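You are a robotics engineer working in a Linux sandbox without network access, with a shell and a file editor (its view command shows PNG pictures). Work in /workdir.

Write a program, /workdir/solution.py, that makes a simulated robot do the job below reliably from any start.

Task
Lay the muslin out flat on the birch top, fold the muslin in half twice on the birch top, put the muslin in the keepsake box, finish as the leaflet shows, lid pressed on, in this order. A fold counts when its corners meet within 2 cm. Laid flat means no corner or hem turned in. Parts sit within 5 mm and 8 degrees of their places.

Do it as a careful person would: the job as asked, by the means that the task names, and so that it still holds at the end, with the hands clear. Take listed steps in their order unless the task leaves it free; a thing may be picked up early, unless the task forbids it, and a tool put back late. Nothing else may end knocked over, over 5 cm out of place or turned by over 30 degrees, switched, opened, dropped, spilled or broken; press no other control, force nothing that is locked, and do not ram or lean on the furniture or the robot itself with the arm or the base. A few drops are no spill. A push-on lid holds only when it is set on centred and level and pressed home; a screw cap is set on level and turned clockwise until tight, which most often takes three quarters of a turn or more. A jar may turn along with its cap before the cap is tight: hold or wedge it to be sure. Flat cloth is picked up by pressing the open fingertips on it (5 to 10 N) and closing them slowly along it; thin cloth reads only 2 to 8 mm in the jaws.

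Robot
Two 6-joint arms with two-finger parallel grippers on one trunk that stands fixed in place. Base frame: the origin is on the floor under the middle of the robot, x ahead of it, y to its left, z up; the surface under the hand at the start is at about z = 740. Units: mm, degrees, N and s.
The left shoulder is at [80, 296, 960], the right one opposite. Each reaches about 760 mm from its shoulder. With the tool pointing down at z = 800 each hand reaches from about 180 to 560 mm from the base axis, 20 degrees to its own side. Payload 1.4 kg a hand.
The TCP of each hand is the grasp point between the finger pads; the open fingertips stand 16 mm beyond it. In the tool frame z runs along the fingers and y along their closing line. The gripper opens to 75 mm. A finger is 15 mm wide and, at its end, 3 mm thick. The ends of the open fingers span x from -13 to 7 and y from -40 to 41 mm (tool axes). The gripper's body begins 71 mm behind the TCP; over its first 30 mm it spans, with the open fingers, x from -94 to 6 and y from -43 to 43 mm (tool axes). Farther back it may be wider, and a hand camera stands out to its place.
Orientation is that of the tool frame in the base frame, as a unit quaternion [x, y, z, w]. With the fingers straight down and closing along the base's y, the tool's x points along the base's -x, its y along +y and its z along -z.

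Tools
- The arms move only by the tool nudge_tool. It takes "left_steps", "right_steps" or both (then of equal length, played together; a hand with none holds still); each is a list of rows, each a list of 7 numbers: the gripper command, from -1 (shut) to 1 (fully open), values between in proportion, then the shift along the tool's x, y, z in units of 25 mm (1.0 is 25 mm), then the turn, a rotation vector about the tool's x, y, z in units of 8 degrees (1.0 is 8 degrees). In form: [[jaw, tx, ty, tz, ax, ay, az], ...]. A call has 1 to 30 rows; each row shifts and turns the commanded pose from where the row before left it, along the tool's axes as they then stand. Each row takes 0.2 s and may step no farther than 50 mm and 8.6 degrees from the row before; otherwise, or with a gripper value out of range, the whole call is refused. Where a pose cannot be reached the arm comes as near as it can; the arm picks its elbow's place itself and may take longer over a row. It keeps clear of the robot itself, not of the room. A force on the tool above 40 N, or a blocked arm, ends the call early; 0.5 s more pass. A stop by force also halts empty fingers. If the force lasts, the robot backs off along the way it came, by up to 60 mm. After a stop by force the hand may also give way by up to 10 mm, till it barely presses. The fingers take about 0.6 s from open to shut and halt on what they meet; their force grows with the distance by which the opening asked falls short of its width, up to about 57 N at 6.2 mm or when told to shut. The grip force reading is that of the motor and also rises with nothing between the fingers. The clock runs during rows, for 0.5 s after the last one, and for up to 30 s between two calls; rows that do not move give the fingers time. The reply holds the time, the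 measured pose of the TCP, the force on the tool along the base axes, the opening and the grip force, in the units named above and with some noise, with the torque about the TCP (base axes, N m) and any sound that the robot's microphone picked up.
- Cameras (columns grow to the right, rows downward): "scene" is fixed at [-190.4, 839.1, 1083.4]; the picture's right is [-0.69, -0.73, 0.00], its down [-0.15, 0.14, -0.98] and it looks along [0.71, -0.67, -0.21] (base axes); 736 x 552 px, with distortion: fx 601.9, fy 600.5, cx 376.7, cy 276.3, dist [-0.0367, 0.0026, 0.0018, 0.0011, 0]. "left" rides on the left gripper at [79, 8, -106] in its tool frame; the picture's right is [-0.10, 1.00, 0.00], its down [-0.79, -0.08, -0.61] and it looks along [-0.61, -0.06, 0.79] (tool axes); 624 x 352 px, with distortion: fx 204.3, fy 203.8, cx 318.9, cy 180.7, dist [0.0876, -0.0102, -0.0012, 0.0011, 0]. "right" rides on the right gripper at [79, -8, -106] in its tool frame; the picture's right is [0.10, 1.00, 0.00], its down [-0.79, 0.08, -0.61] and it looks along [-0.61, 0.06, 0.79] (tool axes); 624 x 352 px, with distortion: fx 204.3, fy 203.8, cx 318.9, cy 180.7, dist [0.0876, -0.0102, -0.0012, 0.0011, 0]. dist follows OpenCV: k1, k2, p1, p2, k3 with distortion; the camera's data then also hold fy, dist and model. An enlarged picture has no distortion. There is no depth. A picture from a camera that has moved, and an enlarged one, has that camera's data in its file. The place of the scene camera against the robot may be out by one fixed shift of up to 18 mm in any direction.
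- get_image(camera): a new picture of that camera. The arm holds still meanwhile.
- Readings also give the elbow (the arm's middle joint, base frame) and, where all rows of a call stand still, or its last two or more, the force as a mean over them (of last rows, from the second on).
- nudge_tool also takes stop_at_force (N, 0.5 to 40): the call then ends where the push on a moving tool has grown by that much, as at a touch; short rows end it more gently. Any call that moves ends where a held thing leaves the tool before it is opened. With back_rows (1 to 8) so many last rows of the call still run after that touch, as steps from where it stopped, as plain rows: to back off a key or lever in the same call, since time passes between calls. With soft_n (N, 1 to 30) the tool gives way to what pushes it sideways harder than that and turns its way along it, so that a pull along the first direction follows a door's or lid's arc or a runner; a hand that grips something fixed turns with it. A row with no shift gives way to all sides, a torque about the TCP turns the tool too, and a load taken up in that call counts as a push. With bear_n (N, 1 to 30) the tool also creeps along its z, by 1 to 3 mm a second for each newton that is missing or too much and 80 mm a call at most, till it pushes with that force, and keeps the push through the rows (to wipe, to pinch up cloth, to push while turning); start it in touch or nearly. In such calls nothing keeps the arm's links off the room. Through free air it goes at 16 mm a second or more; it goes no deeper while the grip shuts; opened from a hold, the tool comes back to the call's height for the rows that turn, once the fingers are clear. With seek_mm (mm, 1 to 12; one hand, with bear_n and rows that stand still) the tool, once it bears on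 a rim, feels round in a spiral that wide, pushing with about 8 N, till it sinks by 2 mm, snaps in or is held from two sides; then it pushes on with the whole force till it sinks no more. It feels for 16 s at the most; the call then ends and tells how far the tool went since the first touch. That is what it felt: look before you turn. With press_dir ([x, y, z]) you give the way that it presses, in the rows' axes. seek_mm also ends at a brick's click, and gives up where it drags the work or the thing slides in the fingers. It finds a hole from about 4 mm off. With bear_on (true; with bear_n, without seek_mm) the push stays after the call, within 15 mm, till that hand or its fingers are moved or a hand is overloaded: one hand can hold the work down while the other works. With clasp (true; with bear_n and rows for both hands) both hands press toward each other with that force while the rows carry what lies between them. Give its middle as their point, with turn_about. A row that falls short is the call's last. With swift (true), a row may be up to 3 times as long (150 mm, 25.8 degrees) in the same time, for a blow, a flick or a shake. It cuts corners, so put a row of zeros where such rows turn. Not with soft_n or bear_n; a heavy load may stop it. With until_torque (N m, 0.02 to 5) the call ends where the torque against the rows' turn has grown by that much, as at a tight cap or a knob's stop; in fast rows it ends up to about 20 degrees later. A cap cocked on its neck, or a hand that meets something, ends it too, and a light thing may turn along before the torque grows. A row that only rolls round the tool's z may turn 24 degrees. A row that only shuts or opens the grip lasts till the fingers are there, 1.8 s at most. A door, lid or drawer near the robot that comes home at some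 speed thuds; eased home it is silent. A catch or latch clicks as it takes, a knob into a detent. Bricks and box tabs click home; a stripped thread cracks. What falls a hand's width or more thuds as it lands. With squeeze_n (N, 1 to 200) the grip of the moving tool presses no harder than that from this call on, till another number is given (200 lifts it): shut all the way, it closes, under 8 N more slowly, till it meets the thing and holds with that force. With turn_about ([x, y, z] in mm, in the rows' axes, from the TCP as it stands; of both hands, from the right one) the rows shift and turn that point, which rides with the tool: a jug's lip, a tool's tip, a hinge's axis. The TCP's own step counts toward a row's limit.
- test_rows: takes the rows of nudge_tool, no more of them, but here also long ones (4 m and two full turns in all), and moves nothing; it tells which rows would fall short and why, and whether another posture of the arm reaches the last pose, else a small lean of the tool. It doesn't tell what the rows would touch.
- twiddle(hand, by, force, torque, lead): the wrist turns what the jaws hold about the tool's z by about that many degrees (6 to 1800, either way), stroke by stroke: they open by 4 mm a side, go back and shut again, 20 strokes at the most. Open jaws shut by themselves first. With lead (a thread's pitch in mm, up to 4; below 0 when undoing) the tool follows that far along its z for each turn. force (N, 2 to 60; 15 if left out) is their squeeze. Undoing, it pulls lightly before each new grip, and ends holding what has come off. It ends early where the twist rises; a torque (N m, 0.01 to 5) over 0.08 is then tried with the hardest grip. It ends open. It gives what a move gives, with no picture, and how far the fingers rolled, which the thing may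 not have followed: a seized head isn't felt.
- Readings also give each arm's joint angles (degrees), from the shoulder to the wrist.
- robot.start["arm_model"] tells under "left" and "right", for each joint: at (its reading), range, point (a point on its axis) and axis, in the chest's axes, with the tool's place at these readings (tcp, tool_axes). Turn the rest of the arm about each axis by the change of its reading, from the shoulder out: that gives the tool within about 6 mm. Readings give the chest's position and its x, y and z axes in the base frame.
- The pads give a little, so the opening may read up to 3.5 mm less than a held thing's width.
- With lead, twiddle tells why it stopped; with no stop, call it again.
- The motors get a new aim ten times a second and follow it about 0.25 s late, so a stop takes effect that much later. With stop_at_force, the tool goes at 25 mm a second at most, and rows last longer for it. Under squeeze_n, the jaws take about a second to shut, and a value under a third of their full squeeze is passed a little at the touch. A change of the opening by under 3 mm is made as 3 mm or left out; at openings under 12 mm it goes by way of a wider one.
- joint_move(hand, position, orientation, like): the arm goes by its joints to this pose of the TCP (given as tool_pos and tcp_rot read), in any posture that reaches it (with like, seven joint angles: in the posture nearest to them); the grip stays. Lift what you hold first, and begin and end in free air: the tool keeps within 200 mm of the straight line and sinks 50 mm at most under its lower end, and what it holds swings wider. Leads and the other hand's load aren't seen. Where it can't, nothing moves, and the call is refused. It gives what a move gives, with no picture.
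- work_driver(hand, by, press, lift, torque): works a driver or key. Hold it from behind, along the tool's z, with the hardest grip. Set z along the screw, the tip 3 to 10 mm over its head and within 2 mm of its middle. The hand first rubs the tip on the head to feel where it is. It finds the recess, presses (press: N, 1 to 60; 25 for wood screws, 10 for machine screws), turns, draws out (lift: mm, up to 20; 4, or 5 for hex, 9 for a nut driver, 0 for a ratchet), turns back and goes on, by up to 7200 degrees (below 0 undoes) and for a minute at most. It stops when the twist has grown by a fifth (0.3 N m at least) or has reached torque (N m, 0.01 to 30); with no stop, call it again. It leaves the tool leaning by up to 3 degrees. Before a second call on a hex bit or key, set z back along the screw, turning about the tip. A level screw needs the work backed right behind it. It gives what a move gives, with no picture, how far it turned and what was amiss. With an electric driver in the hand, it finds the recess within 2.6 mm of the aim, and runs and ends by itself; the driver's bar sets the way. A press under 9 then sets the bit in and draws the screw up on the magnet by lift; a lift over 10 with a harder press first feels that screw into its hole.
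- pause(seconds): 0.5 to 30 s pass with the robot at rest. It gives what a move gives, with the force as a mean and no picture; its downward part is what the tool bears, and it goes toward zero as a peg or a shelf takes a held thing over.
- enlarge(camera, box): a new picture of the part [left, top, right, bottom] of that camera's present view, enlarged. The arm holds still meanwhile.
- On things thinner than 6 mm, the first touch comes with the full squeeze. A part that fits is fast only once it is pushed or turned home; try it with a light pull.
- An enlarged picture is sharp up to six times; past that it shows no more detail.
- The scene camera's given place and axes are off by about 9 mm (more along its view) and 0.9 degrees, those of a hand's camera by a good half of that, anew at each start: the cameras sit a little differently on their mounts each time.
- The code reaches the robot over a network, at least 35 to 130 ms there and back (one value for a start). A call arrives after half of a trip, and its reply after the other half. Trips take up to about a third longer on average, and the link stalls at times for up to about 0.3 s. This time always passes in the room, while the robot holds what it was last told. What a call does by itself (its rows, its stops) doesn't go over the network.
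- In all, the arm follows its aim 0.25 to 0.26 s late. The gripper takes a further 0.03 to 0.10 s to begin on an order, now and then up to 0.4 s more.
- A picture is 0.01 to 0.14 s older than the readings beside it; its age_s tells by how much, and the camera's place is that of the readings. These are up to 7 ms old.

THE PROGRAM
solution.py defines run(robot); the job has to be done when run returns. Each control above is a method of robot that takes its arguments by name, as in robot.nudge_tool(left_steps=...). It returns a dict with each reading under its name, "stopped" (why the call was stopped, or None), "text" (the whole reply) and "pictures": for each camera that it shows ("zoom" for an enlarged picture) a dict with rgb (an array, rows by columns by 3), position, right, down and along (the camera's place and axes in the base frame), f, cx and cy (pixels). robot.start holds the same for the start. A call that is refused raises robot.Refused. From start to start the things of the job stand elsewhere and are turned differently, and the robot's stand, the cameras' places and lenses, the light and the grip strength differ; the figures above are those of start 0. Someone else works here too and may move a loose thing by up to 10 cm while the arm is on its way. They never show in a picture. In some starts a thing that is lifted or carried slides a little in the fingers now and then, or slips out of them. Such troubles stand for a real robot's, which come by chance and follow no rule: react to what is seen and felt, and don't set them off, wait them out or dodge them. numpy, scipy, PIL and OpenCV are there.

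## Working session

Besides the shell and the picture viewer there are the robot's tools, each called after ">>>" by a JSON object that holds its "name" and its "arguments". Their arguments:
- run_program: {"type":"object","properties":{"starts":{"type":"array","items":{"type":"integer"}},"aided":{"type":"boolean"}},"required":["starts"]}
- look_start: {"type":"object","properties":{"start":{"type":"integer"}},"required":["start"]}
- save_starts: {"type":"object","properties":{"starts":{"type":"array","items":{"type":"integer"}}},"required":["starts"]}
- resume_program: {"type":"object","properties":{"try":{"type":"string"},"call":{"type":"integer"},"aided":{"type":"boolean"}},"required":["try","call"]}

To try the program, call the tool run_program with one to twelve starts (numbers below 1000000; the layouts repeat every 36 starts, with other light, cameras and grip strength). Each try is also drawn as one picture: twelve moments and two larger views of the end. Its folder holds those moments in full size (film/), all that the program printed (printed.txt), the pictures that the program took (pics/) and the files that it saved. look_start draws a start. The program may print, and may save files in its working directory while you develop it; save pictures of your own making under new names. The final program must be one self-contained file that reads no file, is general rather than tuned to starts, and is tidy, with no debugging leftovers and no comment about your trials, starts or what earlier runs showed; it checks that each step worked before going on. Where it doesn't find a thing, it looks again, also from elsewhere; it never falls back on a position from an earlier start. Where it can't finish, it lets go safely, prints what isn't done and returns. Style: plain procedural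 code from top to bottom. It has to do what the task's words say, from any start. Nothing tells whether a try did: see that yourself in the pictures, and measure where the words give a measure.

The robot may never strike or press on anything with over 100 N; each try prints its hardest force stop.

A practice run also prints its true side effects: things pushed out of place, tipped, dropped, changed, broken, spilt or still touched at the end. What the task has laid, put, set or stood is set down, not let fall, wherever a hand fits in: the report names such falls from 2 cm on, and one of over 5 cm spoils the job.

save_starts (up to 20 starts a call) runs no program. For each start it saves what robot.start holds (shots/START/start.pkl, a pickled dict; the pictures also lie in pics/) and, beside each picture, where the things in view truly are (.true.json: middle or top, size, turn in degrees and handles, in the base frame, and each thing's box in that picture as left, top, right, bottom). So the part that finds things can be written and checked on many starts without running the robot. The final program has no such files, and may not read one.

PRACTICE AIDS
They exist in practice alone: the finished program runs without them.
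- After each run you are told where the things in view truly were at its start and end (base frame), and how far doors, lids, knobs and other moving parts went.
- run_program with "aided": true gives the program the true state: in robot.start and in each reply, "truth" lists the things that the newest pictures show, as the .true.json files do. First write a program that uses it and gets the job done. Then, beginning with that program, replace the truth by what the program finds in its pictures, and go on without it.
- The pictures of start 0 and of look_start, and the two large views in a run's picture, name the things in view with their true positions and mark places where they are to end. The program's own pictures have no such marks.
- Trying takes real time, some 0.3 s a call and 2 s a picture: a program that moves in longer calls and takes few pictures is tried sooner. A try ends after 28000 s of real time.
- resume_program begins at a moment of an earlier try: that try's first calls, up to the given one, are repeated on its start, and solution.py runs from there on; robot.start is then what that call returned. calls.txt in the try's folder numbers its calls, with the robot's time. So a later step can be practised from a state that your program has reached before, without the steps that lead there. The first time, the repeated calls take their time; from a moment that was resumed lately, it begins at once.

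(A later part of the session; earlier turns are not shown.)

```bash
cd /workdir; cat src/p3_cloth.py
```

```text
# ---------------------------------------------------------------- room for the hands

MUSLIN = 271.
HAND_BODY = np.array([[-44, 0, z] + 50 * heading(a) for a in range(0, 360, 30) for z in (-71, -120, -166)]
                     + [[x, y, z] for x in (55, 100) for y in (-28, 28) for z in (-95, -125)])
FINGER_PROFILE = [(6, -70), (6, 16), (-5, 16), (-39, -24), (-55, -35), (-94, -46)]
FINGER = np.vstack([np.linspace([a[0], 0, a[1]], [b[0], 0, b[1]], 9) for a, b in zip(FINGER_PROFILE, FINGER_PROFILE[1:])])
BLOCKS = [('box', (101 * x, 101 * y, 35), (4 + 100 * abs(y), 4 + 100 * abs(x), 35)) for x, y in ((1, 0), (-1, 0), (0, 1), (0, -1))]
BLOCKS += [(name, (0, 0, SIZE[name][2] / 2), np.divide(SIZE[name], 2)) for name in ('lid', 'tray', 'tin', 'brick')]


def clear(pose, width=56, margin=10, taken=None):
    """Whether a hand in that pose stays off the wall, the leaflets and all things but the one to be taken."""
    points = placed(np.vstack([HAND_BODY, FINGER + (width / 2 + 2) * Y, FINGER - (width / 2 + 2) * Y]), pose)
    ahead, left, up = (points - STATE['home'][0]).T
    if np.any((left < margin - 812 + 34 * (up > 170)) | (ahead > 265 + up / 2)):
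        return False
    return not any(np.all(abs((points - THINGS[name][0]) @ THINGS[name][1] - middle) < np.add(half, margin), 1).any()
                   for name, middle, half in BLOCKS if name != taken and name in THINGS)


def apart(poses):
    left, right = (placed(np.vstack([HAND_BODY, [[0, -30, FINGERTIP], [0, 30, FINGERTIP]]]), poses[hand]) for hand in HANDS)
    return np.linalg.norm(left[:, None] - right, axis=-1).min() > 45


def lane(forward=0., left=0., z=TABLE):
    """A point of the free lane between box and lid, measured from the middle of its near end."""
    return at_height(STATE['lane'] + [forward, left, 0], z)


# ---------------------------------------------------------------- seeing the muslin

def muslin_outline(views, middle):
    """Points 2 mm apart round the part of the table that some view shows green and none shows bare."""
    grid = ground(middle, (640, 840), TABLE + 2, 1.5)
    pixels = [project(view, grid) for view in views]
    green, wood = (np.any([sample(colour(view, name), at) > 0 for view, at in zip(views, pixels)], 0)
                   for name in ('green', 'wood'))
    mask = cv2.morphologyEx(np.uint8(green & ~wood), cv2.MORPH_OPEN, np.ones((3, 3), np.uint8))
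    contours = cv2.findContours(mask, cv2.RETR_EXTERNAL, cv2.CHAIN_APPROX_NONE)[0]
    if not contours or max(map(cv2.contourArea, contours)) < 1500:
        return None
    cells = max(contours, key=cv2.contourArea)[:, 0]
    points = grid[cells[:, 1], cells[:, 0], :2]
    points = (points + np.roll(points, 1, 0) + np.roll(points, -1, 0)) / 3
    run = np.r_[0, np.cumsum(distance(points[1:], points[:-1]))]
    along = np.arange(0, run[-1], 2)
    return np.stack([np.interp(along, run, points[:, 0]), np.interp(along, run, points[:, 1]), 0 * along + TABLE], 1)


def see_muslin():
    for height, aside in ((1020, 150), (1100, 260)):
        move_both({hand: leaning(hand, lane(120, aside * SIDE[hand], height), downward(-80 * SIDE[hand], 12))
                   for hand in HANDS}, jaw=75, rest=2)
        views = [picture(hand) for hand in HANDS]
        edge = muslin_outline(views, lane(120))
        if edge is not None:
            grid = ground(lane(300), (200, 500), TABLE + 5, 5.)
            pink = np.any([sample(colour(view, 'pink'), project(view, grid)) > 0 for view in views], 0)
            STATE['shirt'] = grid[cv2.erode(np.uint8(pink), np.ones((2, 2), np.uint8)) > 0]
            return views, edge
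    raise RuntimeError('the muslin is not to be seen')


def spread(edge):
    """The share of the muslin's area that its outline covers."""
    return cv2.contourArea(np.float32(edge[:, :2])) / MUSLIN ** 2


def tips(views, edge):
    """The outline's tips: place, way inward, and doubt that it is a free corner, which is sharp and unshaded."""
    def angles(steps):
        a, b = ((np.roll(edge, s, 0) - edge)[:, :2] @ [1, 1j] for s in (steps, -steps))
        return np.degrees(np.angle(a / b)) % 360, np.angle(a / abs(a) + b / abs(b), deg=True)

    (wide, inward), (fine, _) = angles(15), angles(5)
    if np.mean(wide) > 180:
        wide, fine = 360 - wide, 360 - fine
    sharpest = np.min([np.roll(wide + fine, s) for s in range(-12, 13)], 0)
    grid = ground(edge.mean(0), (460, 460), TABLE + 2, 2.)
    mask = cv2.fillPoly(np.zeros(grid.shape[:2], np.uint8), [np.int32((edge - grid[0, 0])[:, 1::-1] / 2 + .5)], 1)
    inside = grid[cv2.erode(mask, np.ones((5, 5), np.uint8)) > 0]
    levels = [sample(view['rgb'][..., 1], project(view, inside)) for view in views]
    light = np.min([level / (np.percentile(level, 70) + .01) for level in levels], 0)
    found = []
    for i in np.nonzero((wide + fine == sharpest) & (wide < 140))[0]:
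        shade = 1 - np.percentile(np.r_[light[distance(inside, edge[i]) < 40], 1], 5)
        doubt = max(wide[i] - 95, 0) / 20 + max(fine[i] - 120, 0) / 30 + 3 * np.clip(shade - .1, 0, .5)
        found.append((edge[i], heading(inward[i]), doubt))
    return found


def rectangle(edge):
    """The pose, length and width of the rectangle that encloses the outline."""
    middle, size, yaw = cv2.minAreaRect(np.float32(edge[:, :2]))
    size = np.array(size if abs(wrap(yaw, 180)) < 45 else size[::-1])
    return (at_height(middle, TABLE), turn(wrap(yaw, 90) * Z)), size


def corners(edge):
    """Where the outline's four sides would meet: place, way inward, and how far the outline falls short of it."""
    pose, size = rectangle(edge)
    local, sides, found = ((edge - pose[0]) @ pose[1])[:, :2], {}, {}
    for axis in (0, 1):
        for sign in (-1, 1):
            points = local[(sign * local[:, axis] > size[axis] / 4) & (abs(local[:, 1 - axis]) < size[1 - axis] * .4)]
            line = cv2.fitLine(np.float32(points), cv2.DIST_L1, 0, .01, .01).ravel()
            sides[axis, sign] = np.cross([*line[2:], 1], [*(line[2:] + line[:2]), 1])
    for end in (-1, 1):
        for hand in HANDS:
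            meeting = np.cross(sides[0, end], sides[1, SIDE[hand]])
            point, inward = placed([*meeting[:2] / meeting[2], 0], pose), -unit(pose[1] @ [end, SIDE[hand], 0])
            found[end, hand] = point, inward, np.min((edge - point) @ inward)
    return found


def is_square(edge):
    size = rectangle(edge)[1]
    return spread(edge) > .85 and size.min() > MUSLIN - 20 and size.max() < MUSLIN + 25


# ---------------------------------------------------------------- handling the muslin

LAY = [(70, 296), (45, 294), (22, 290), (8, 284), (0, 278), (0, 274), (0, 272), (0, 272), (0, 272), (25, 265),
       (50, 258), (78, 249), (106, 236), (135, 217), (163, 192), (191, 162), (219, 131), (247, 99), (275, 68)]
LEAN = 30.
FIRST_FOLD = [(0, 165), (0, 165), (0, 151), (12, 143), (30, 137), (50, 131), (70, 124), (90, 115), (110, 103),
              (130, 88), (150, 69), (170, 47), (186, 27)]
FOLD_UP = [(.02, 25, -5), (.06, 42, -3), (.12, 60, 0), (.2, 76, 0), (.3, 90, 3), (.4, 98, 9), (.5, 100, 17)]
FOLD_DOWN = [(.58, 96, 26), (.66, 89, 34), (.74, 80, 43), (.82, 69, 51), (.89, 57, 57), (.95, 44, 57), (1, 24, 57)]


def pinch_pose(hand, spot, yaw, pitch, roll=0):
    rotation = downward(yaw, pitch, roll)
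    pose = spot - rotation @ [np.clip(pitch, -5, 5), 0, FINGERTIP], rotation
    fits = reachable(hand, pose, 5) and reachable(hand, (pose[0] + 25 * Z, rotation), 2) and clear(pose)
    return pose if fits and np.all(distance(STATE['shirt'], spot) > 45) else None


def corner_pinch(hand, tip, yaw, pitch, depth):
    """The pose in which one finger lands inside that tip and the other at its edge, so that the edge rides up."""
    point, inward = tip[:2]
    closing = heading(yaw + 90) * np.sign(heading(yaw + 90) @ inward)
    return pinch_pose(hand, point + 20 * inward + (depth - 14) * closing, yaw, pitch)


def facing_poses(pose_for, axis=90.):
    """Of the poses that pose_for(hand, yaw, pitch) offers, those in which the hands best face each other."""
    options = {}
    for hand in HANDS:
        tries = [(2 * splay ** 2 + pitch ** 2, pose_for(hand, axis - 90 - 88 * SIDE[hand] + splay, pitch))
                 for splay in (-45, -30, -15, 0, 15, 30, 45) for pitch in range(8, 45, 6)]
        options[hand] = [option for option in tries if option[1]]
    pairs = [(a + b, {'left': left, 'right': right}) for a, left in options['left'] for b, right in options['right']]
    return next((poses for _, poses in sorted(pairs, key=lambda pair: pair[0]) if apart(poses)), None)


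def pair_poses(ends, depth):
    return facing_poses(lambda hand, yaw, pitch: corner_pinch(hand, ends[hand], yaw, pitch, depth),
                        bearing(ends['left'][0] - ends['right'][0]))


def single_pose(hand, spot, inward, scoop=0):
    """The most upright pose with the fingers' ends at that spot, closing about along inward; scoop dips the outer one."""
    tries = [(splay, pitch, flip) for splay in (0, -15, 15, -30, 30) for pitch in range(-16, 41, 8) for flip in (-90, 90)]
    for splay, pitch, flip in sorted(tries, key=lambda option: 9 * option[0] ** 2 + option[1] ** 2):
        yaw = bearing(inward) + flip + splay
        pose = abs(wrap(yaw - azimuth(hand, spot))) < 100 and pinch_pose(hand, spot, yaw, pitch, -scoop * flip / 90)
        if pose:
            return pose
    return None


def holding(hand):
    return JAW[hand] == 0 and opening(hand) > .5


def lift(hands, height, **options):
    return move_both({hand: raised(hand, aimed(hand), height) for hand in hands}, **options)


def press_down(hands):
    """Lowers the hands from just above the table until they have stopped on it and press."""
    lift(hands, -22, step=6)
    for _ in range(3):
        heights = {hand: where(hand)[0][2] for hand in hands}
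        lift(hands, -7, step=6)
        hands = [hand for hand in hands if where(hand)[0][2] < heights[hand] - 2.5]
        if not hands:
            return


def close_slowly(hands):
    """Shuts the fingers in the smallest steps that they can make, so that all layers under them come along."""
    width = JAW[next(iter(hands))]
    steps = np.r_[np.linspace(width, 12, int((width - 12) / 3.1) + 1)[1:], 0]
    JAW.update(dict.fromkeys(hands, 0.))
    send({hand: [[step / 37.5 - 1, 0, 0, 0, 0, 0, 0] for step in steps] for hand in hands})


def pinch(poses, width=38., middle=None):
    """Presses the open fingertips on the cloth and closes them along it. True if every hand holds some.

    A hand that comes up empty tries once more, nearer to middle if that is given.
    """
    move_both({hand: raised(hand, pose, 100) for hand, pose in poses.items()}, jaw=width)
    for again in (0, 1):
        near = {}
        for hand, (position, rotation) in poses.items():
            inward = 0 if middle is None else rotation[:, 1] * np.sign((middle - position) @ rotation[:, 1])
            if not holding(hand):
                near[hand] = position + 9 * again * inward + 14 * Z, rotation
        if again:
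            grip(near, width)
        if not move_both(near, step=25):
            break
        home_in(near, 2, 3)
        aims = {hand: aimed(hand) for hand in near}
        press_down(near)
        close_slowly(near)
        move_both(aims, step=12)
        if all(map(holding, poses)):
            return True
    grip(poses, 60)
    lift(poses, 110, step=30)
    return False


def let_go(hands, away):
    """Opens the fingers a little and draws them off the cloth that way and up."""
    grip(hands, 30)
    paths = {}
    for hand in hands:
        position, rotation = aimed(hand)
        paths[hand] = [leaning(hand, position + run * away + rise * Z, rotation)
                       for run, rise in ((8, 6), (16, 14), (22, 26), (25, 45), (25, 75), (25, 110))]
    play(paths)


def abreast(middle, half, lean=0., axis=90.):
    """Poses of the hands facing each other across middle, with the fingers leant forward as far as they can be."""
    poses, least = {}, int(np.clip((120 - half) * .55, 8, 42))
    for hand in HANDS:
        point, yaw = middle + SIDE[hand] * half * heading(axis), axis - 90 - 85 * SIDE[hand]
        tries = ((point, turn(-angle * heading(axis)) @ downward(yaw, pitch)) for angle in np.arange(lean, -1, -3)
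                 for pitch in range(least, least + (23 if point[2] < 800 and not lean else 1), 2))
        poses[hand] = (next((pose for pose in tries if reachable(hand, pose, 5)), None)
                       or leaning(hand, point, downward(yaw, least)))
    return poses


def glide(poses, **options):
    return play({hand: [pair[hand] for pair in poses] for hand in HANDS}, **options)


def span():
    return distance(where('left')[0], where('right')[0])


def hang(tension):
    """Lifts the muslin and draws the hands apart until it is taut between them. Gives half of their distance."""
    lift(HANDS, 45)
    first = {hand: aimed(hand) for hand in HANDS}
    start, axis = (first['left'][0] + first['right'][0]) / 2, bearing(first['left'][0] - first['right'][0])
    half, end, poses = min(span() / 2, 120), lane(215, 0, TABLE + 292), []
    last = abreast(end, half)
    for part in np.linspace(0, 1, 11)[1:]:
        middle = at_height(start + part * (end - start), start[2] + part ** .6 * (end[2] - start[2]))
        poses.append({hand: leaning(hand, middle + SIDE[hand] * half * heading(axis + part * (90 - axis)),
                                    between(first[hand], last[hand], part)[1]) for hand in HANDS})
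    glide(poses, rest=1)
    lag = min(2 * half - span(), 0)
    while half < 136 and 2 * half - span() < tension + lag and all(map(holding, HANDS)):
        half += 5
        move_both(abreast(end, half))
    return span() / 2


def lay(half):
    """Lets the hanging muslin down while the hands draw it toward the robot, so that its lower hem trails."""
    glide([abreast(lane(335 - run, 0, TABLE + z), half, LEAN * np.clip((run - 100) / 120, 0, 1)) for run, z in LAY])
    poses = abreast(lane(39, 0, TABLE + 44), half - 4, LEAN)
    move_both(poses, step=15)
    home_in(poses, 4, 1)
    let_go(HANDS, -X)


def best_pair(views, edge, dice, avoid, depth):
    """Pinch poses on the two tips that most likely are neighbouring corners, and the side where the cloth lies."""
    found, options = tips(views, edge), []
    for left in found:
        for right in found:
            gap = left[0] - right[0]
            length = np.linalg.norm(gap)
            if not 70 < length < 300 or abs(bearing(gap) - 90) > 85:
                continue
            across = np.cross(edge - left[0], gap)[:, 2] / length
            trail = np.sign(across.mean())
            cost = (left[2] + right[2] + min(across.max(), -across.min()) / 30 + abs(bearing(gap) - 90) / 90
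                    + min(abs(length - 262) / 35, 2.5) + dice() + avoid.get(trail, 0))
            options.append((cost, {'left': left, 'right': right}, trail))
    for _, ends, trail in sorted(options, key=lambda option: option[0]):
        poses = pair_poses(ends, depth)
        if poses:
            return poses, trail
    return None, 0


def drop_in_lane(hand):
    """Carries what one hand holds of the muslin over the lane and lets it down there."""
    rotation = downward(-40 * SIDE[hand])
    lift([hand], 150)
    move(hand, *(leaning(hand, lane(x, y * SIDE[hand], z), rotation)
                 for x, y, z in ((200, 0, 1080), (220, -30, 1020), (160, 20, 900), (60, 70, 790))), step=30)
    let_go([hand], 0 * X)


def nearer_hand(point):
    """The hand on that point's side of the lane; the other one is moved out of its way."""
    hand = HANDS[int(point[1] < lane()[1])]
    park(HANDS[hand == 'left'])
    return hand


def fetch_muslin(views, edge, dice, depth):
    """Takes the muslin by one tip and brings it into the lane."""
    for point, inward, _ in sorted(tips(views, edge), key=lambda tip: tip[2] + distance(tip[0], lane(130)) / 100 + dice()):
        hand = nearer_hand(point)
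        pose = single_pose(hand, point + (12 + depth) * inward, inward)
        if pose:
            return pinch({hand: pose}, middle=edge.mean(0)) and drop_in_lane(hand)
    raise RuntimeError('the muslin lies out of reach')


def shake_out(edge, poses):
    """Hangs the muslin between the hands and lays it down again. True if both hands kept their hold."""
    if not pinch(poses, middle=edge.mean(0)):
        return False
    half = hang(8 if is_square(edge) else 12)
    held = [hand for hand in HANDS if holding(hand)]
    if len(held) == 2:
        lay(half)
    elif held:
        park(HANDS[held[0] == 'left'], jaw=75)
        drop_in_lane(held[0])
    return len(held) == 2


def smooth_corner(edge, key):
    """Pins the muslin with one hand and strokes a corner outward with the other, which opens a flap on top."""
    point, inward, gap = corners(edge)[key]
    hand, pin = key[1], HANDS[key[1] == 'left']
    spots, stroke = {hand: point + (2 * gap + 25) * inward, pin: point + 260 * inward}, -(2 * gap + 33) * inward

    def pose_for(which, yaw, pitch):
        free = which == pin or pinch_pose(hand, spots[hand] + stroke, yaw, pitch)
        return free and pinch_pose(which, spots[which], yaw, pitch)

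    poses = facing_poses(pose_for)
    if not poses:
        return
    move_both({which: raised(which, pose, 100) for which, pose in poses.items()}, jaw=0)
    near = {which: (pose[0] + 14 * Z, pose[1]) for which, pose in poses.items()}
    if move_both(near, step=25):
        home_in(near, 3, 2)
        press_down(HANDS)
        heights = {hand: where(hand)[0][2] - 2, pin: aimed(pin)[0][2] - 8}
        move_both({which: (at_height(aimed(which)[0], z), aimed(which)[1]) for which, z in heights.items()}, step=6)
        shift(hand, stroke, step=7)
    lift(HANDS, 100, step=25)


def in_lane(edge):
    middle, rotation = rectangle(edge)[0]
    return np.all(abs(middle - lane(160)) < [45, 35, 1]) and abs(bearing(rotation[:, 0])) < 16


def flatten(stuck=0):
    """Works on the muslin until it lies flat in the lane, and gives its outline then."""
    dice, before, smoothed, near_cost = np.random.default_rng(stuck), 0, False, 1.5
    for attempt in range(24):
        views, edge = see_muslin()
        stuck, before = stuck + 1 if spread(edge) < before + .04 else stuck * (attempt == 0), spread(edge)
        poses = None
        if is_square(edge):
            found = corners(edge)
            turned = [key for key in found if found[key][2] > 8 + attempt * .3]
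            if not turned and spread(edge) > .97 - attempt * .0015 and in_lane(edge):
                return edge
            if turned and not smoothed and spread(edge) > .91:
                for key in turned:
                    smooth_corner(edge, key)
                smoothed = True
                continue
            poses = pair_poses({hand: (point + max(gap - 6, 0) * inward, inward)
                                for hand in HANDS for point, inward, gap in [found[1, hand]]}, 4)
        depth = 4 + 22 * (stuck > 1 and stuck % 2 == 0 and spread(edge) < .7)
        poses = poses or best_pair(views, edge, lambda: dice.random() * min(stuck, 3), {1: near_cost}, depth)[0]
        if not poses or stuck % 5 == 4 and spread(edge) < .7:
            fetch_muslin(views, edge, dice.random, depth)
        elif shake_out(edge, poses):
            near_cost, smoothed = 2.5, False
    raise RuntimeError('the muslin does not lie flat')


def fold_once(edge):
    """Lifts the muslin by its middle line, so that it hangs double, and lays it down. True if the hands kept hold."""
    found = corners(edge)
    spots = {hand: (found[-1, hand][0] + found[1, hand][0]) / 2 for hand in HANDS}
    across = unit(spots['left'] - spots['right'])
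    poses = facing_poses(lambda hand, yaw, pitch: pinch_pose(hand, spots[hand] - 14 * SIDE[hand] * across, yaw, pitch),
                         bearing(across))
    if not poses or not pinch(poses):
        return False
    half, middle = span() / 2 + 3, (spots['left'] + spots['right']) / 2
    move_both(abreast(middle + 60 * Z, half, 0, bearing(across)), step=25)
    glide([abreast(middle + part * (lane(230) - middle) + z * Z, half, 0, 90 + (1 - part) * (bearing(across) - 90))
           for part, z in ((0, 100), (.1, 135), (.4, 160), (.7, 165))]
          + [abreast(lane(230 - run, 0, TABLE + z), half) for run, z in FIRST_FOLD])
    held = all(map(holding, HANDS))
    let_go(HANDS, -X)
    return held


def finger_ends_at(hand, ends, rotation):
    return leaning(hand, ends - rotation @ [0, 0, FINGERTIP], rotation)


def far_left_corner(edge, axes):
    """Where the outline's left end and the far side next to it lie, along those axes."""
    local = edge @ axes
    end = local[local[:, 1] > local[:, 1].max() - 50]
    far = np.percentile(end[:, 0], 90)
    return np.array([far, np.percentile(end[abs(end[:, 0] - far + 60) < 35, 1], 50), 0])


def fold_again(edge):
    """Scoops up the strip's right end, draws it clear of the box, and turns it over onto the left end."""
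    found = corners(edge)
    right, left = ((1 - STATE['part']) * found[-1, hand][0] + STATE['part'] * found[1, hand][0] for hand in HANDS[::-1])
    along = unit(left - right)
    yaw = bearing(along) - 90
    park('right')
    grasp = single_pose('left', right + STATE['depth'] * along, along, STATE['scoop'])
    if not grasp or not pinch({'left': grasp}, STATE['width']):
        return False
    pull = max(left[1] - THINGS['box'][0][1] + 245, 10)
    move('left', finger_ends_at('left', right + (STATE['depth'] - pull) * along + 12 * Z, downward(yaw, 0, 5)), step=15, rest=1)
    start = at_height(placed([0, 0, FINGERTIP], where('left')), TABLE)

    def arc(goal, way):
        return [finger_ends_at('left', start + part * (goal - start) + z * Z, downward(yaw, 0, -lean)) for part, z, lean in way]

    play({'left': arc(start + 245 * along, FOLD_UP)}, rest=2)
    seen = muslin_outline([picture('left')], left)
    axes = turn(yaw * Z)
    end = left + axes @ (far_left_corner(seen, axes) - far_left_corner(edge, axes))
    lip = np.linalg.norm(left - right) - (end - start) @ along
    goal = end - (lip - STATE['extra']) * along + axes @ [STATE['ahead'], 0, 0]; say('   lip', round(lip), 'end', end, 'start', start)
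    poses = arc(goal, FOLD_DOWN)
    play({'left': poses})
    home_in({'left': poses[-1]})
    held = holding('left')
    let_go(['left'], along)
    return held


def stow_muslin(edge):
    """Scoops up the folded muslin by its open end, draws it over the rim and lays it in the front of the box."""
    found = corners(edge)
    near, far = found[-1, 'left'][0], found[1, 'left'][0]
    inward = np.cross(unit(far - near), Z)
    park('right')
    width, depth, scoop, part = STATE['stow']
    grasp = single_pose('left', near + part * (far - near) + depth * inward, inward, scoop)
    if not grasp or not pinch({'left': grasp}, width):
        return False
    grasp = aimed('left')
    box = THINGS['box']
    way = [(grasp[0] + [0, y, z], turn(-lean * X) @ grasp[1]) for y, z, lean in ((5, 40, 5), (10, 90, 5), (25, 140, 0))]
    way += [(placed([-25 + 135 * (part - .5), y, z], box), box[1] @ downward(0, 0, -lean))
            for y, z, lean in ((-130, 195, 0), (-70, 180, 5), (-10, 140, 15), (15, 90, 25), (30, 42, 25))]
    move('left', *(leaning('left', *pose) for pose in way), step=22)
    held = holding('left')
    grip(['left'], 30)
    lift(['left'], 110, step=30)
    return held
```

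```bash
cd /workdir; cat src/p5_job.py; cat dev/e59.py; cat dev/c7.py; cat dev/x3.py; cat dev/x1.py; cat dev/dbg.py; cat dev/mk.sh; cat dev/c6.py
```

```text
# ---------------------------------------------------------------- the job

def slide_box(spot):
    """Draws the box along the table to that spot by its right wall."""
    for attempt in range(4):
        if not locate('left', 'box'):
            break
        position, rotation = THINGS['box'] = THINGS['box'][0], seat('lid')[1]
        if distance(position, spot) < 12 and abs(bearing(rotation[:, 0])) < 4:
            park('left')
            return
        grasp = pitched('left', placed([-10, -102, 52], THINGS['box']), bearing(rotation[:, 0]))
        move('left', raised('left', grasp, 100), raised('left', grasp, 40), jaw=30)
        if lower('left', grasp) < 8:
            grip(['left'], 0)
            note_grasp('left', THINGS['box'])
            goal = hand_for((spot, np.eye(3)))
            move('left', corrected('left', goal, 1), step=15)
            home_in({'left': goal}, 3, 2)
            THINGS['box'] = upright((at_height(in_hand('left')[0], TABLE), in_hand('left')[1]))
            grip(['left'], 30)
        lift(['left'], 60)
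    raise RuntimeError('the box could not be moved')


def clear_lane():
    """Moves the lid to the right and the box to the left, which leaves room for the muslin between them."""
    home = STATE['home'][0]
    STATE['middle'] = np.array([max(home[0] - 25, 320), max(home[1] - 315, -20), TABLE])
    for name in ('tray', 'tin', 'brick'):
        if not locate('right', name):
            raise RuntimeError(f'the {name} was not found')
    x = max(home[0] - 65, 265)
    y = max([home[1] - 560] + [THINGS[name][0][1] + 148 for name in ('tin', 'brick') if THINGS[name][0][0] < x + 146])
    bring('lid', np.array([x, y, TABLE + 5]))
    tray_end = placed([[x, y, 0] for x in (-28, 28) for y in (-100, 100)], THINGS['tray'])[:, 1].max()
    STATE['lane'] = np.array([max(home[0] - 105, 255), max(home[1] - 225, tray_end + 170), TABLE])
    slide_box(home + 110 * Y)


def folded(edge, folds):
    """Whether the outline is that of the muslin folded in half so many times, with its corners together."""
    size = np.array([MUSLIN / 2, MUSLIN / folds])
    excess = rectangle(edge)[1] - size
    return np.all((excess > -20) & (excess < 22)) and spread(edge) > .4 / folds


def stowed():
    """Whether the muslin is seen to lie within the box."""
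    views = [look('left', placed([-20, 0, 10], THINGS['box']), yaw, 190) for yaw in (-25, 15)]
    edge = muslin_outline(views, THINGS['box'][0])
    return edge is not None and np.all(over('box', edge, 8))


def pack_muslin():
    """Lays the muslin flat, folds it twice and puts it in the box. A step that spoils it sends it back to the start."""
    for _ in range(3):
        edge = flatten()
        fold_once(edge)
        edge = see_muslin()[1]
        for _ in range(3):
            if folded(edge, 1):
                fold_again(edge)
                edge = see_muslin()[1]
        for _ in range(3):
            if folded(edge, 2):
                if stow_muslin(edge) and stowed():
                    return
                edge = see_muslin()[1]
    raise RuntimeError('the muslin could not be folded and put in the box')


def withdraw():
    """Sets down whatever a hand holds, and takes both hands clear."""
    for hand in HANDS:
        if JAW[hand] == 0 and opening(hand) > 8:
            lower(hand, (at_height(where(hand)[0], TABLE + FINGERTIP), where(hand)[1]))
        grip([hand], 75)
        lift([hand], 100)
        park(hand)


def run(robot):
    to_do = ['muslin', 'tray', 'tin', 'brick', 'lid']
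    begin(robot)
    try:
        calibrate()
        STATE['home'] = THINGS['box']
        clear_lane()
        pack_muslin()
        to_do.remove('muslin')
        park('right')
        slide_box(STATE['home'][0])
        while to_do:
            put_in_place(to_do[0])
            to_do.pop(0)
        print('Done: the muslin is folded, the box is packed and its lid is pressed on.')
    except (RuntimeError, robot.Refused) as trouble:
        print(f'Stopped, because {trouble}. Not in place: {", ".join(to_do) or "the box"}.')
        withdraw()
def tips_to(p, yaw, pitch=0, roll=0): return finger_ends_at('left', np.array(p, float), downward(yaw, pitch, roll))
def main(robot):
    restore(robot, BLOB); v = variant(VARIANTS); say('variant', v); w, depth, scoop, part = v
    views, edge = see_muslin(); meet('start'); found = corners(edge)
    right, left = ((1 - part) * found[-1, hand][0] + part * found[1, hand][0] for hand in HANDS[::-1]); along = unit(left - right); yaw = bearing(along) - 90; park('right')
    pinch({'left': single_pose('left', left - depth * along, -along, scoop)}, w); closeup('left', 130); muslin('pinched')
    o = lane(115, 70); P = lambda way: {'left': [tips_to(o - r * Y + h * Z, 0) for r, h in way]}
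    here = ends_at('left'); play({'left': [tips_to(at_height(here + p * (o + 40 * Y - here), 740 + h), yaw * (1 - p)) for p, h in ((.1, 45), (.2, 80), (.35, 115), (.5, 150), (.65, 185), (.8, 220), (.9, 250), (1, 275))]}, rest=3); muslin('hung'); closeup('left', 300)
    play(P([(-25, 262), (-10, 250), (0, 240), (0, 236), (25, 229), (50, 221), (78, 211), (106, 197), (135, 176), (160, 148), (170, 125), (160, 112), (140, 106)]), rest=2); muslin('half'); closeup('left', 300)
    play(P([(120, 101), (100, 93)]), rest=2); C = muslin('half'); free = at_height((C[1] + C[2]) / 2, 740); goal = free - 13 * Y - (1 - part) * 136 * X; here = ends_at('left')
    poses = [tips_to(at_height(here + p * (goal - here), 740 + h), 0) for p, h in ((.25, 82), (.5, 66), (.72, 48), (.9, 30), (1, 14))]
    play({'left': poses}); home_in({'left': poses[-1]}); muslin('down'); closeup('left', 200); say('   at', ends_at('left'), goal)
    grip(['left'], 40); lift(['left'], 100, step=20)
    DBG['meet'] = 'twice'; views, edge = see_muslin(); mark('twice')
    STATE['stow'] = (50, 20, 3, .6); stow_muslin(edge); stowed()
VARIANTS = [(46, 17, 3, .47), (46, 19, 1, .5), (50, 19, 3, .47), (42, 17, 3, .5)]
def ends_at(hand): return placed([0, 0, FINGERTIP], where(hand))
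def closeup(hand, half=50): zoom_at(hand, ends_at(hand) + 8 * Z, half)
def note(hand, hem, u, t):
    c = (ends_at(hand) - hem) @ u; w = opening(hand); R = where(hand)[1]
    say('    ', t, 'outer %.1f inner %.1f w %.1f z %.1f aim-u %.1f aim-z %.1f slope %.1f' % (c - w / 2, c + w / 2, w, ends_at(hand)[2] - 740, (aimed(hand)[0] - where(hand)[0]) @ u, (aimed(hand)[0] - where(hand)[0])[2], np.degrees(np.arcsin((R[:, 1] * np.sign(R[:, 1] @ u))[2]))))
    if t in ('down', 'up') or t == 'close' and 20 < w < 29: closeup(hand, 70)
def variant(options):
    import os
    for i in range(len(options)):
        try: os.mkdir(f'/workdir/dev/q/{i}'); return options[i]
        except FileExistsError: pass
    return options[0]
def zoom_at(hand, p, half=40):
    v = picture(hand); u = project(v, np.array(p, float)); b = np.clip([u[0] - half, u[1] - half * .56, u[0] + half, u[1] + half * .56], 0, [623, 351, 623, 351])
    as_view(hand, STATE['robot'].enlarge(camera=hand, box=[int(x) for x in b])['pictures']['zoom']); DBG['views'][-1]['zoom'] = 1; del DBG['views'][-2]
def T(name): return np.array(DBG['truth'][name]['centre'])


# ================= development layer
import pickle, time, traceback
np.set_printoptions(precision=1, suppress=True, linewidth=220)
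DBG = {'views': [], 'calls': 0, 'truth': {}, 'marks': {}}
def say(*a):
    if 'out' not in DBG: DBG['out'] = open('out.txt', 'w')
    print(f"[{DBG['calls']} t{STATE['reply']['time_s']:.0f}]", *a, file=DBG['out'], flush=True)
def callers(): return [f.name for f in traceback.extract_stack() if f.name not in ('<module>', 'run', 'main', 'call', 'callers', 'as_view', 'picture', '<listcomp>', 'play')][-5:]
class Proxy:
    def __init__(self, robot): self.robot = robot; self.start = robot.start; self.Refused = robot.Refused; self.note(robot.start)
    def note(self, r):
        if 'truth' in r: DBG['truth'].update({t['name']: t for t in r['truth']})
    def __getattr__(self, name):
        def call(**k):
            try: r = getattr(self.robot, name)(**k)
            except self.Refused as e: say('  REFUSED', name, str(e)[:200], callers()); raise
            DBG['calls'] += 1; self.note(r)
            if name in ('nudge_tool', 'joint_move', 'pause'):
                odd = [l[:230] for l in r['text'].split('\n') if not l.startswith(('left_', 'right_', 'chest', 'time_s', 'truth', 'head', 'stops so far')) and 'joints allow' not in l]
                if odd: say('  !!', name, odd, callers(), *[(h, joints(h, AIM[h]), np.array(r[h + '_joint angles'])) for h in HANDS if h + '_steps' in k])
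            return r
        return call
_as_view = as_view
def as_view(hand, shot):
    v = _as_view(hand, shot)
    DBG['views'].append(dict({k: w for k, w in v.items() if k != 'rgb'}, png=cv2.imencode('.png', shot['rgb'])[1], gain=BALANCE[hand], call=DBG['calls'],
        tag=callers(), truth=dict(DBG['truth']), things=dict(THINGS), jaw=JAW.get(hand), t=STATE['reply']['time_s']))
    return v
def muslin(tag=''):
    m = DBG['truth'].get('muslin', {})
    say(tag, 'muslin', ' '.join(f'({c[0]:.0f},{c[1]:.0f},{c[2] - 740:.0f})' for c in m.get('own_corners', [])), m.get('lies_open'), m.get('top_z'), {k: v for k, v in m.items() if 'fold' in k})
    return np.array(m.get('own_corners'))
def state(hand, tag=''):
    r = STATE['reply']; say(' ', tag, hand, where(hand)[0], 'aim', aimed(hand)[0], 'F', r.get(hand + '_mean force', r[hand + '_wrist_force']), 'w', opening(hand), r[hand + '_grip_force'])
def mark(name):
    DBG['marks'][name] = pickle.dumps(dict(call=DBG['calls'], AIM=AIM, JAW=JAW, ERROR=ERROR, THINGS=THINGS, BALANCE=BALANCE, MOUNT=MOUNT, STATE={k: v for k, v in STATE.items() if k not in ('robot', 'reply')})); say('MARK', name)
def restore(robot, blob):
    d = pickle.loads(blob); STATE.update(robot=robot, reply=robot.start)
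    for k in ('AIM', 'JAW', 'ERROR', 'THINGS', 'BALANCE', 'MOUNT', 'STATE'): globals()[k].update(d[k])
_run = run
def run(robot):
    t = time.time()
    try: main(Proxy(robot))
    except Exception: say(traceback.format_exc()); print('EXC', traceback.format_exc().split('\n')[-2])
    finally:
        say('end; real', round(time.time() - t))
        pickle.dump(dict(views=DBG['views'], error=ERROR, things=THINGS, mount=MOUNT, marks=DBG['marks'], state={k: v for k, v in STATE.items() if k not in ('robot', 'reply')}, extra=DBG.get('extra')), open('log.pkl', 'wb'))
cd /workdir; cat src/p[1-8]*.py > dev/sol.py; F=""; for n in "$@"; do F="$F dev/$n.py"; done; cat dev/sol.py dev/dbg.py dev/x0.py $F > solution.py; python3 dev/chk.py; date
def _seen(r):
    views, edge = r; STATE['n'] = STATE.get('n', -1) + 1; muslin('look %d' % STATE['n']); mark('look%d' % STATE['n'])
    try: g = ('gaps', np.array([c[2] for c in corners(edge).values()]).round(), 'off')
    except Exception: g = ()
    say('   area %.2f' % spread(edge), 'size', rectangle(edge)[1], *(g if is_square(edge) or folded(edge, 1) or folded(edge, 2) else ('tips', [(t[0][:2].round().astype(int).tolist(), round(float(t[2]), 1)) for t in tips(views, edge)])))
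    if DBG.get('meet'): meet(DBG.pop('meet'))
def grips(): return [(opening(h), STATE['reply'][h + '_grip_force']) for h in HANDS]
def meet(tag):
    if 'muslin' not in DBG['truth']: return
    C = np.array(DBG['truth']['muslin']['own_corners']); D = np.linalg.norm(C[:, None] - C, axis=-1); say('MEET', tag, D[np.triu_indices(4, 1)].round())
logged('see_muslin', _seen)
logged('pinch', lambda r, p, *a, **k: say('  pinch', r, grips(), *[(q[0].round(), round(bearing(-q[1][:, 0])), round(np.degrees(np.arccos(-q[1][2, 2])))) for q in p.values()]))
logged('hang', lambda r, *a: (say('  span %.0f' % span(), grips())))
logged('best_pair', lambda r, *a: say('  side', r[1]))
logged('flatten', lambda r, *a: (say('FLAT'), mark('flat')))
logged('fold_once', lambda r, *a: (say('  fold_once ->', r), DBG.update(meet='once')))
logged('fold_again', lambda r, *a: (say('  fold_again ->', r), DBG.update(meet='twice')))
logged('stowed', lambda r, *a: (say('  stowed ->', r), muslin('in'), meet('stowed'), mark('stowed')))
logged('clear_lane', lambda r: mark('lane'))
logged('put_in_place', lambda r, name: (mark(name), say('DONE', name)))
for n in ('shake_out', 'fetch_muslin', 'stow_muslin'): logged(n)
logged('smooth_corner', lambda r, e, key: say('  smooth_corner ->', key))
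logged('press_down', lambda r, hands: say('   pressed', [(round(where(h)[0][2] - 756), round(aimed(h)[0][2] - where(h)[0][2])) for h in hands]))
```

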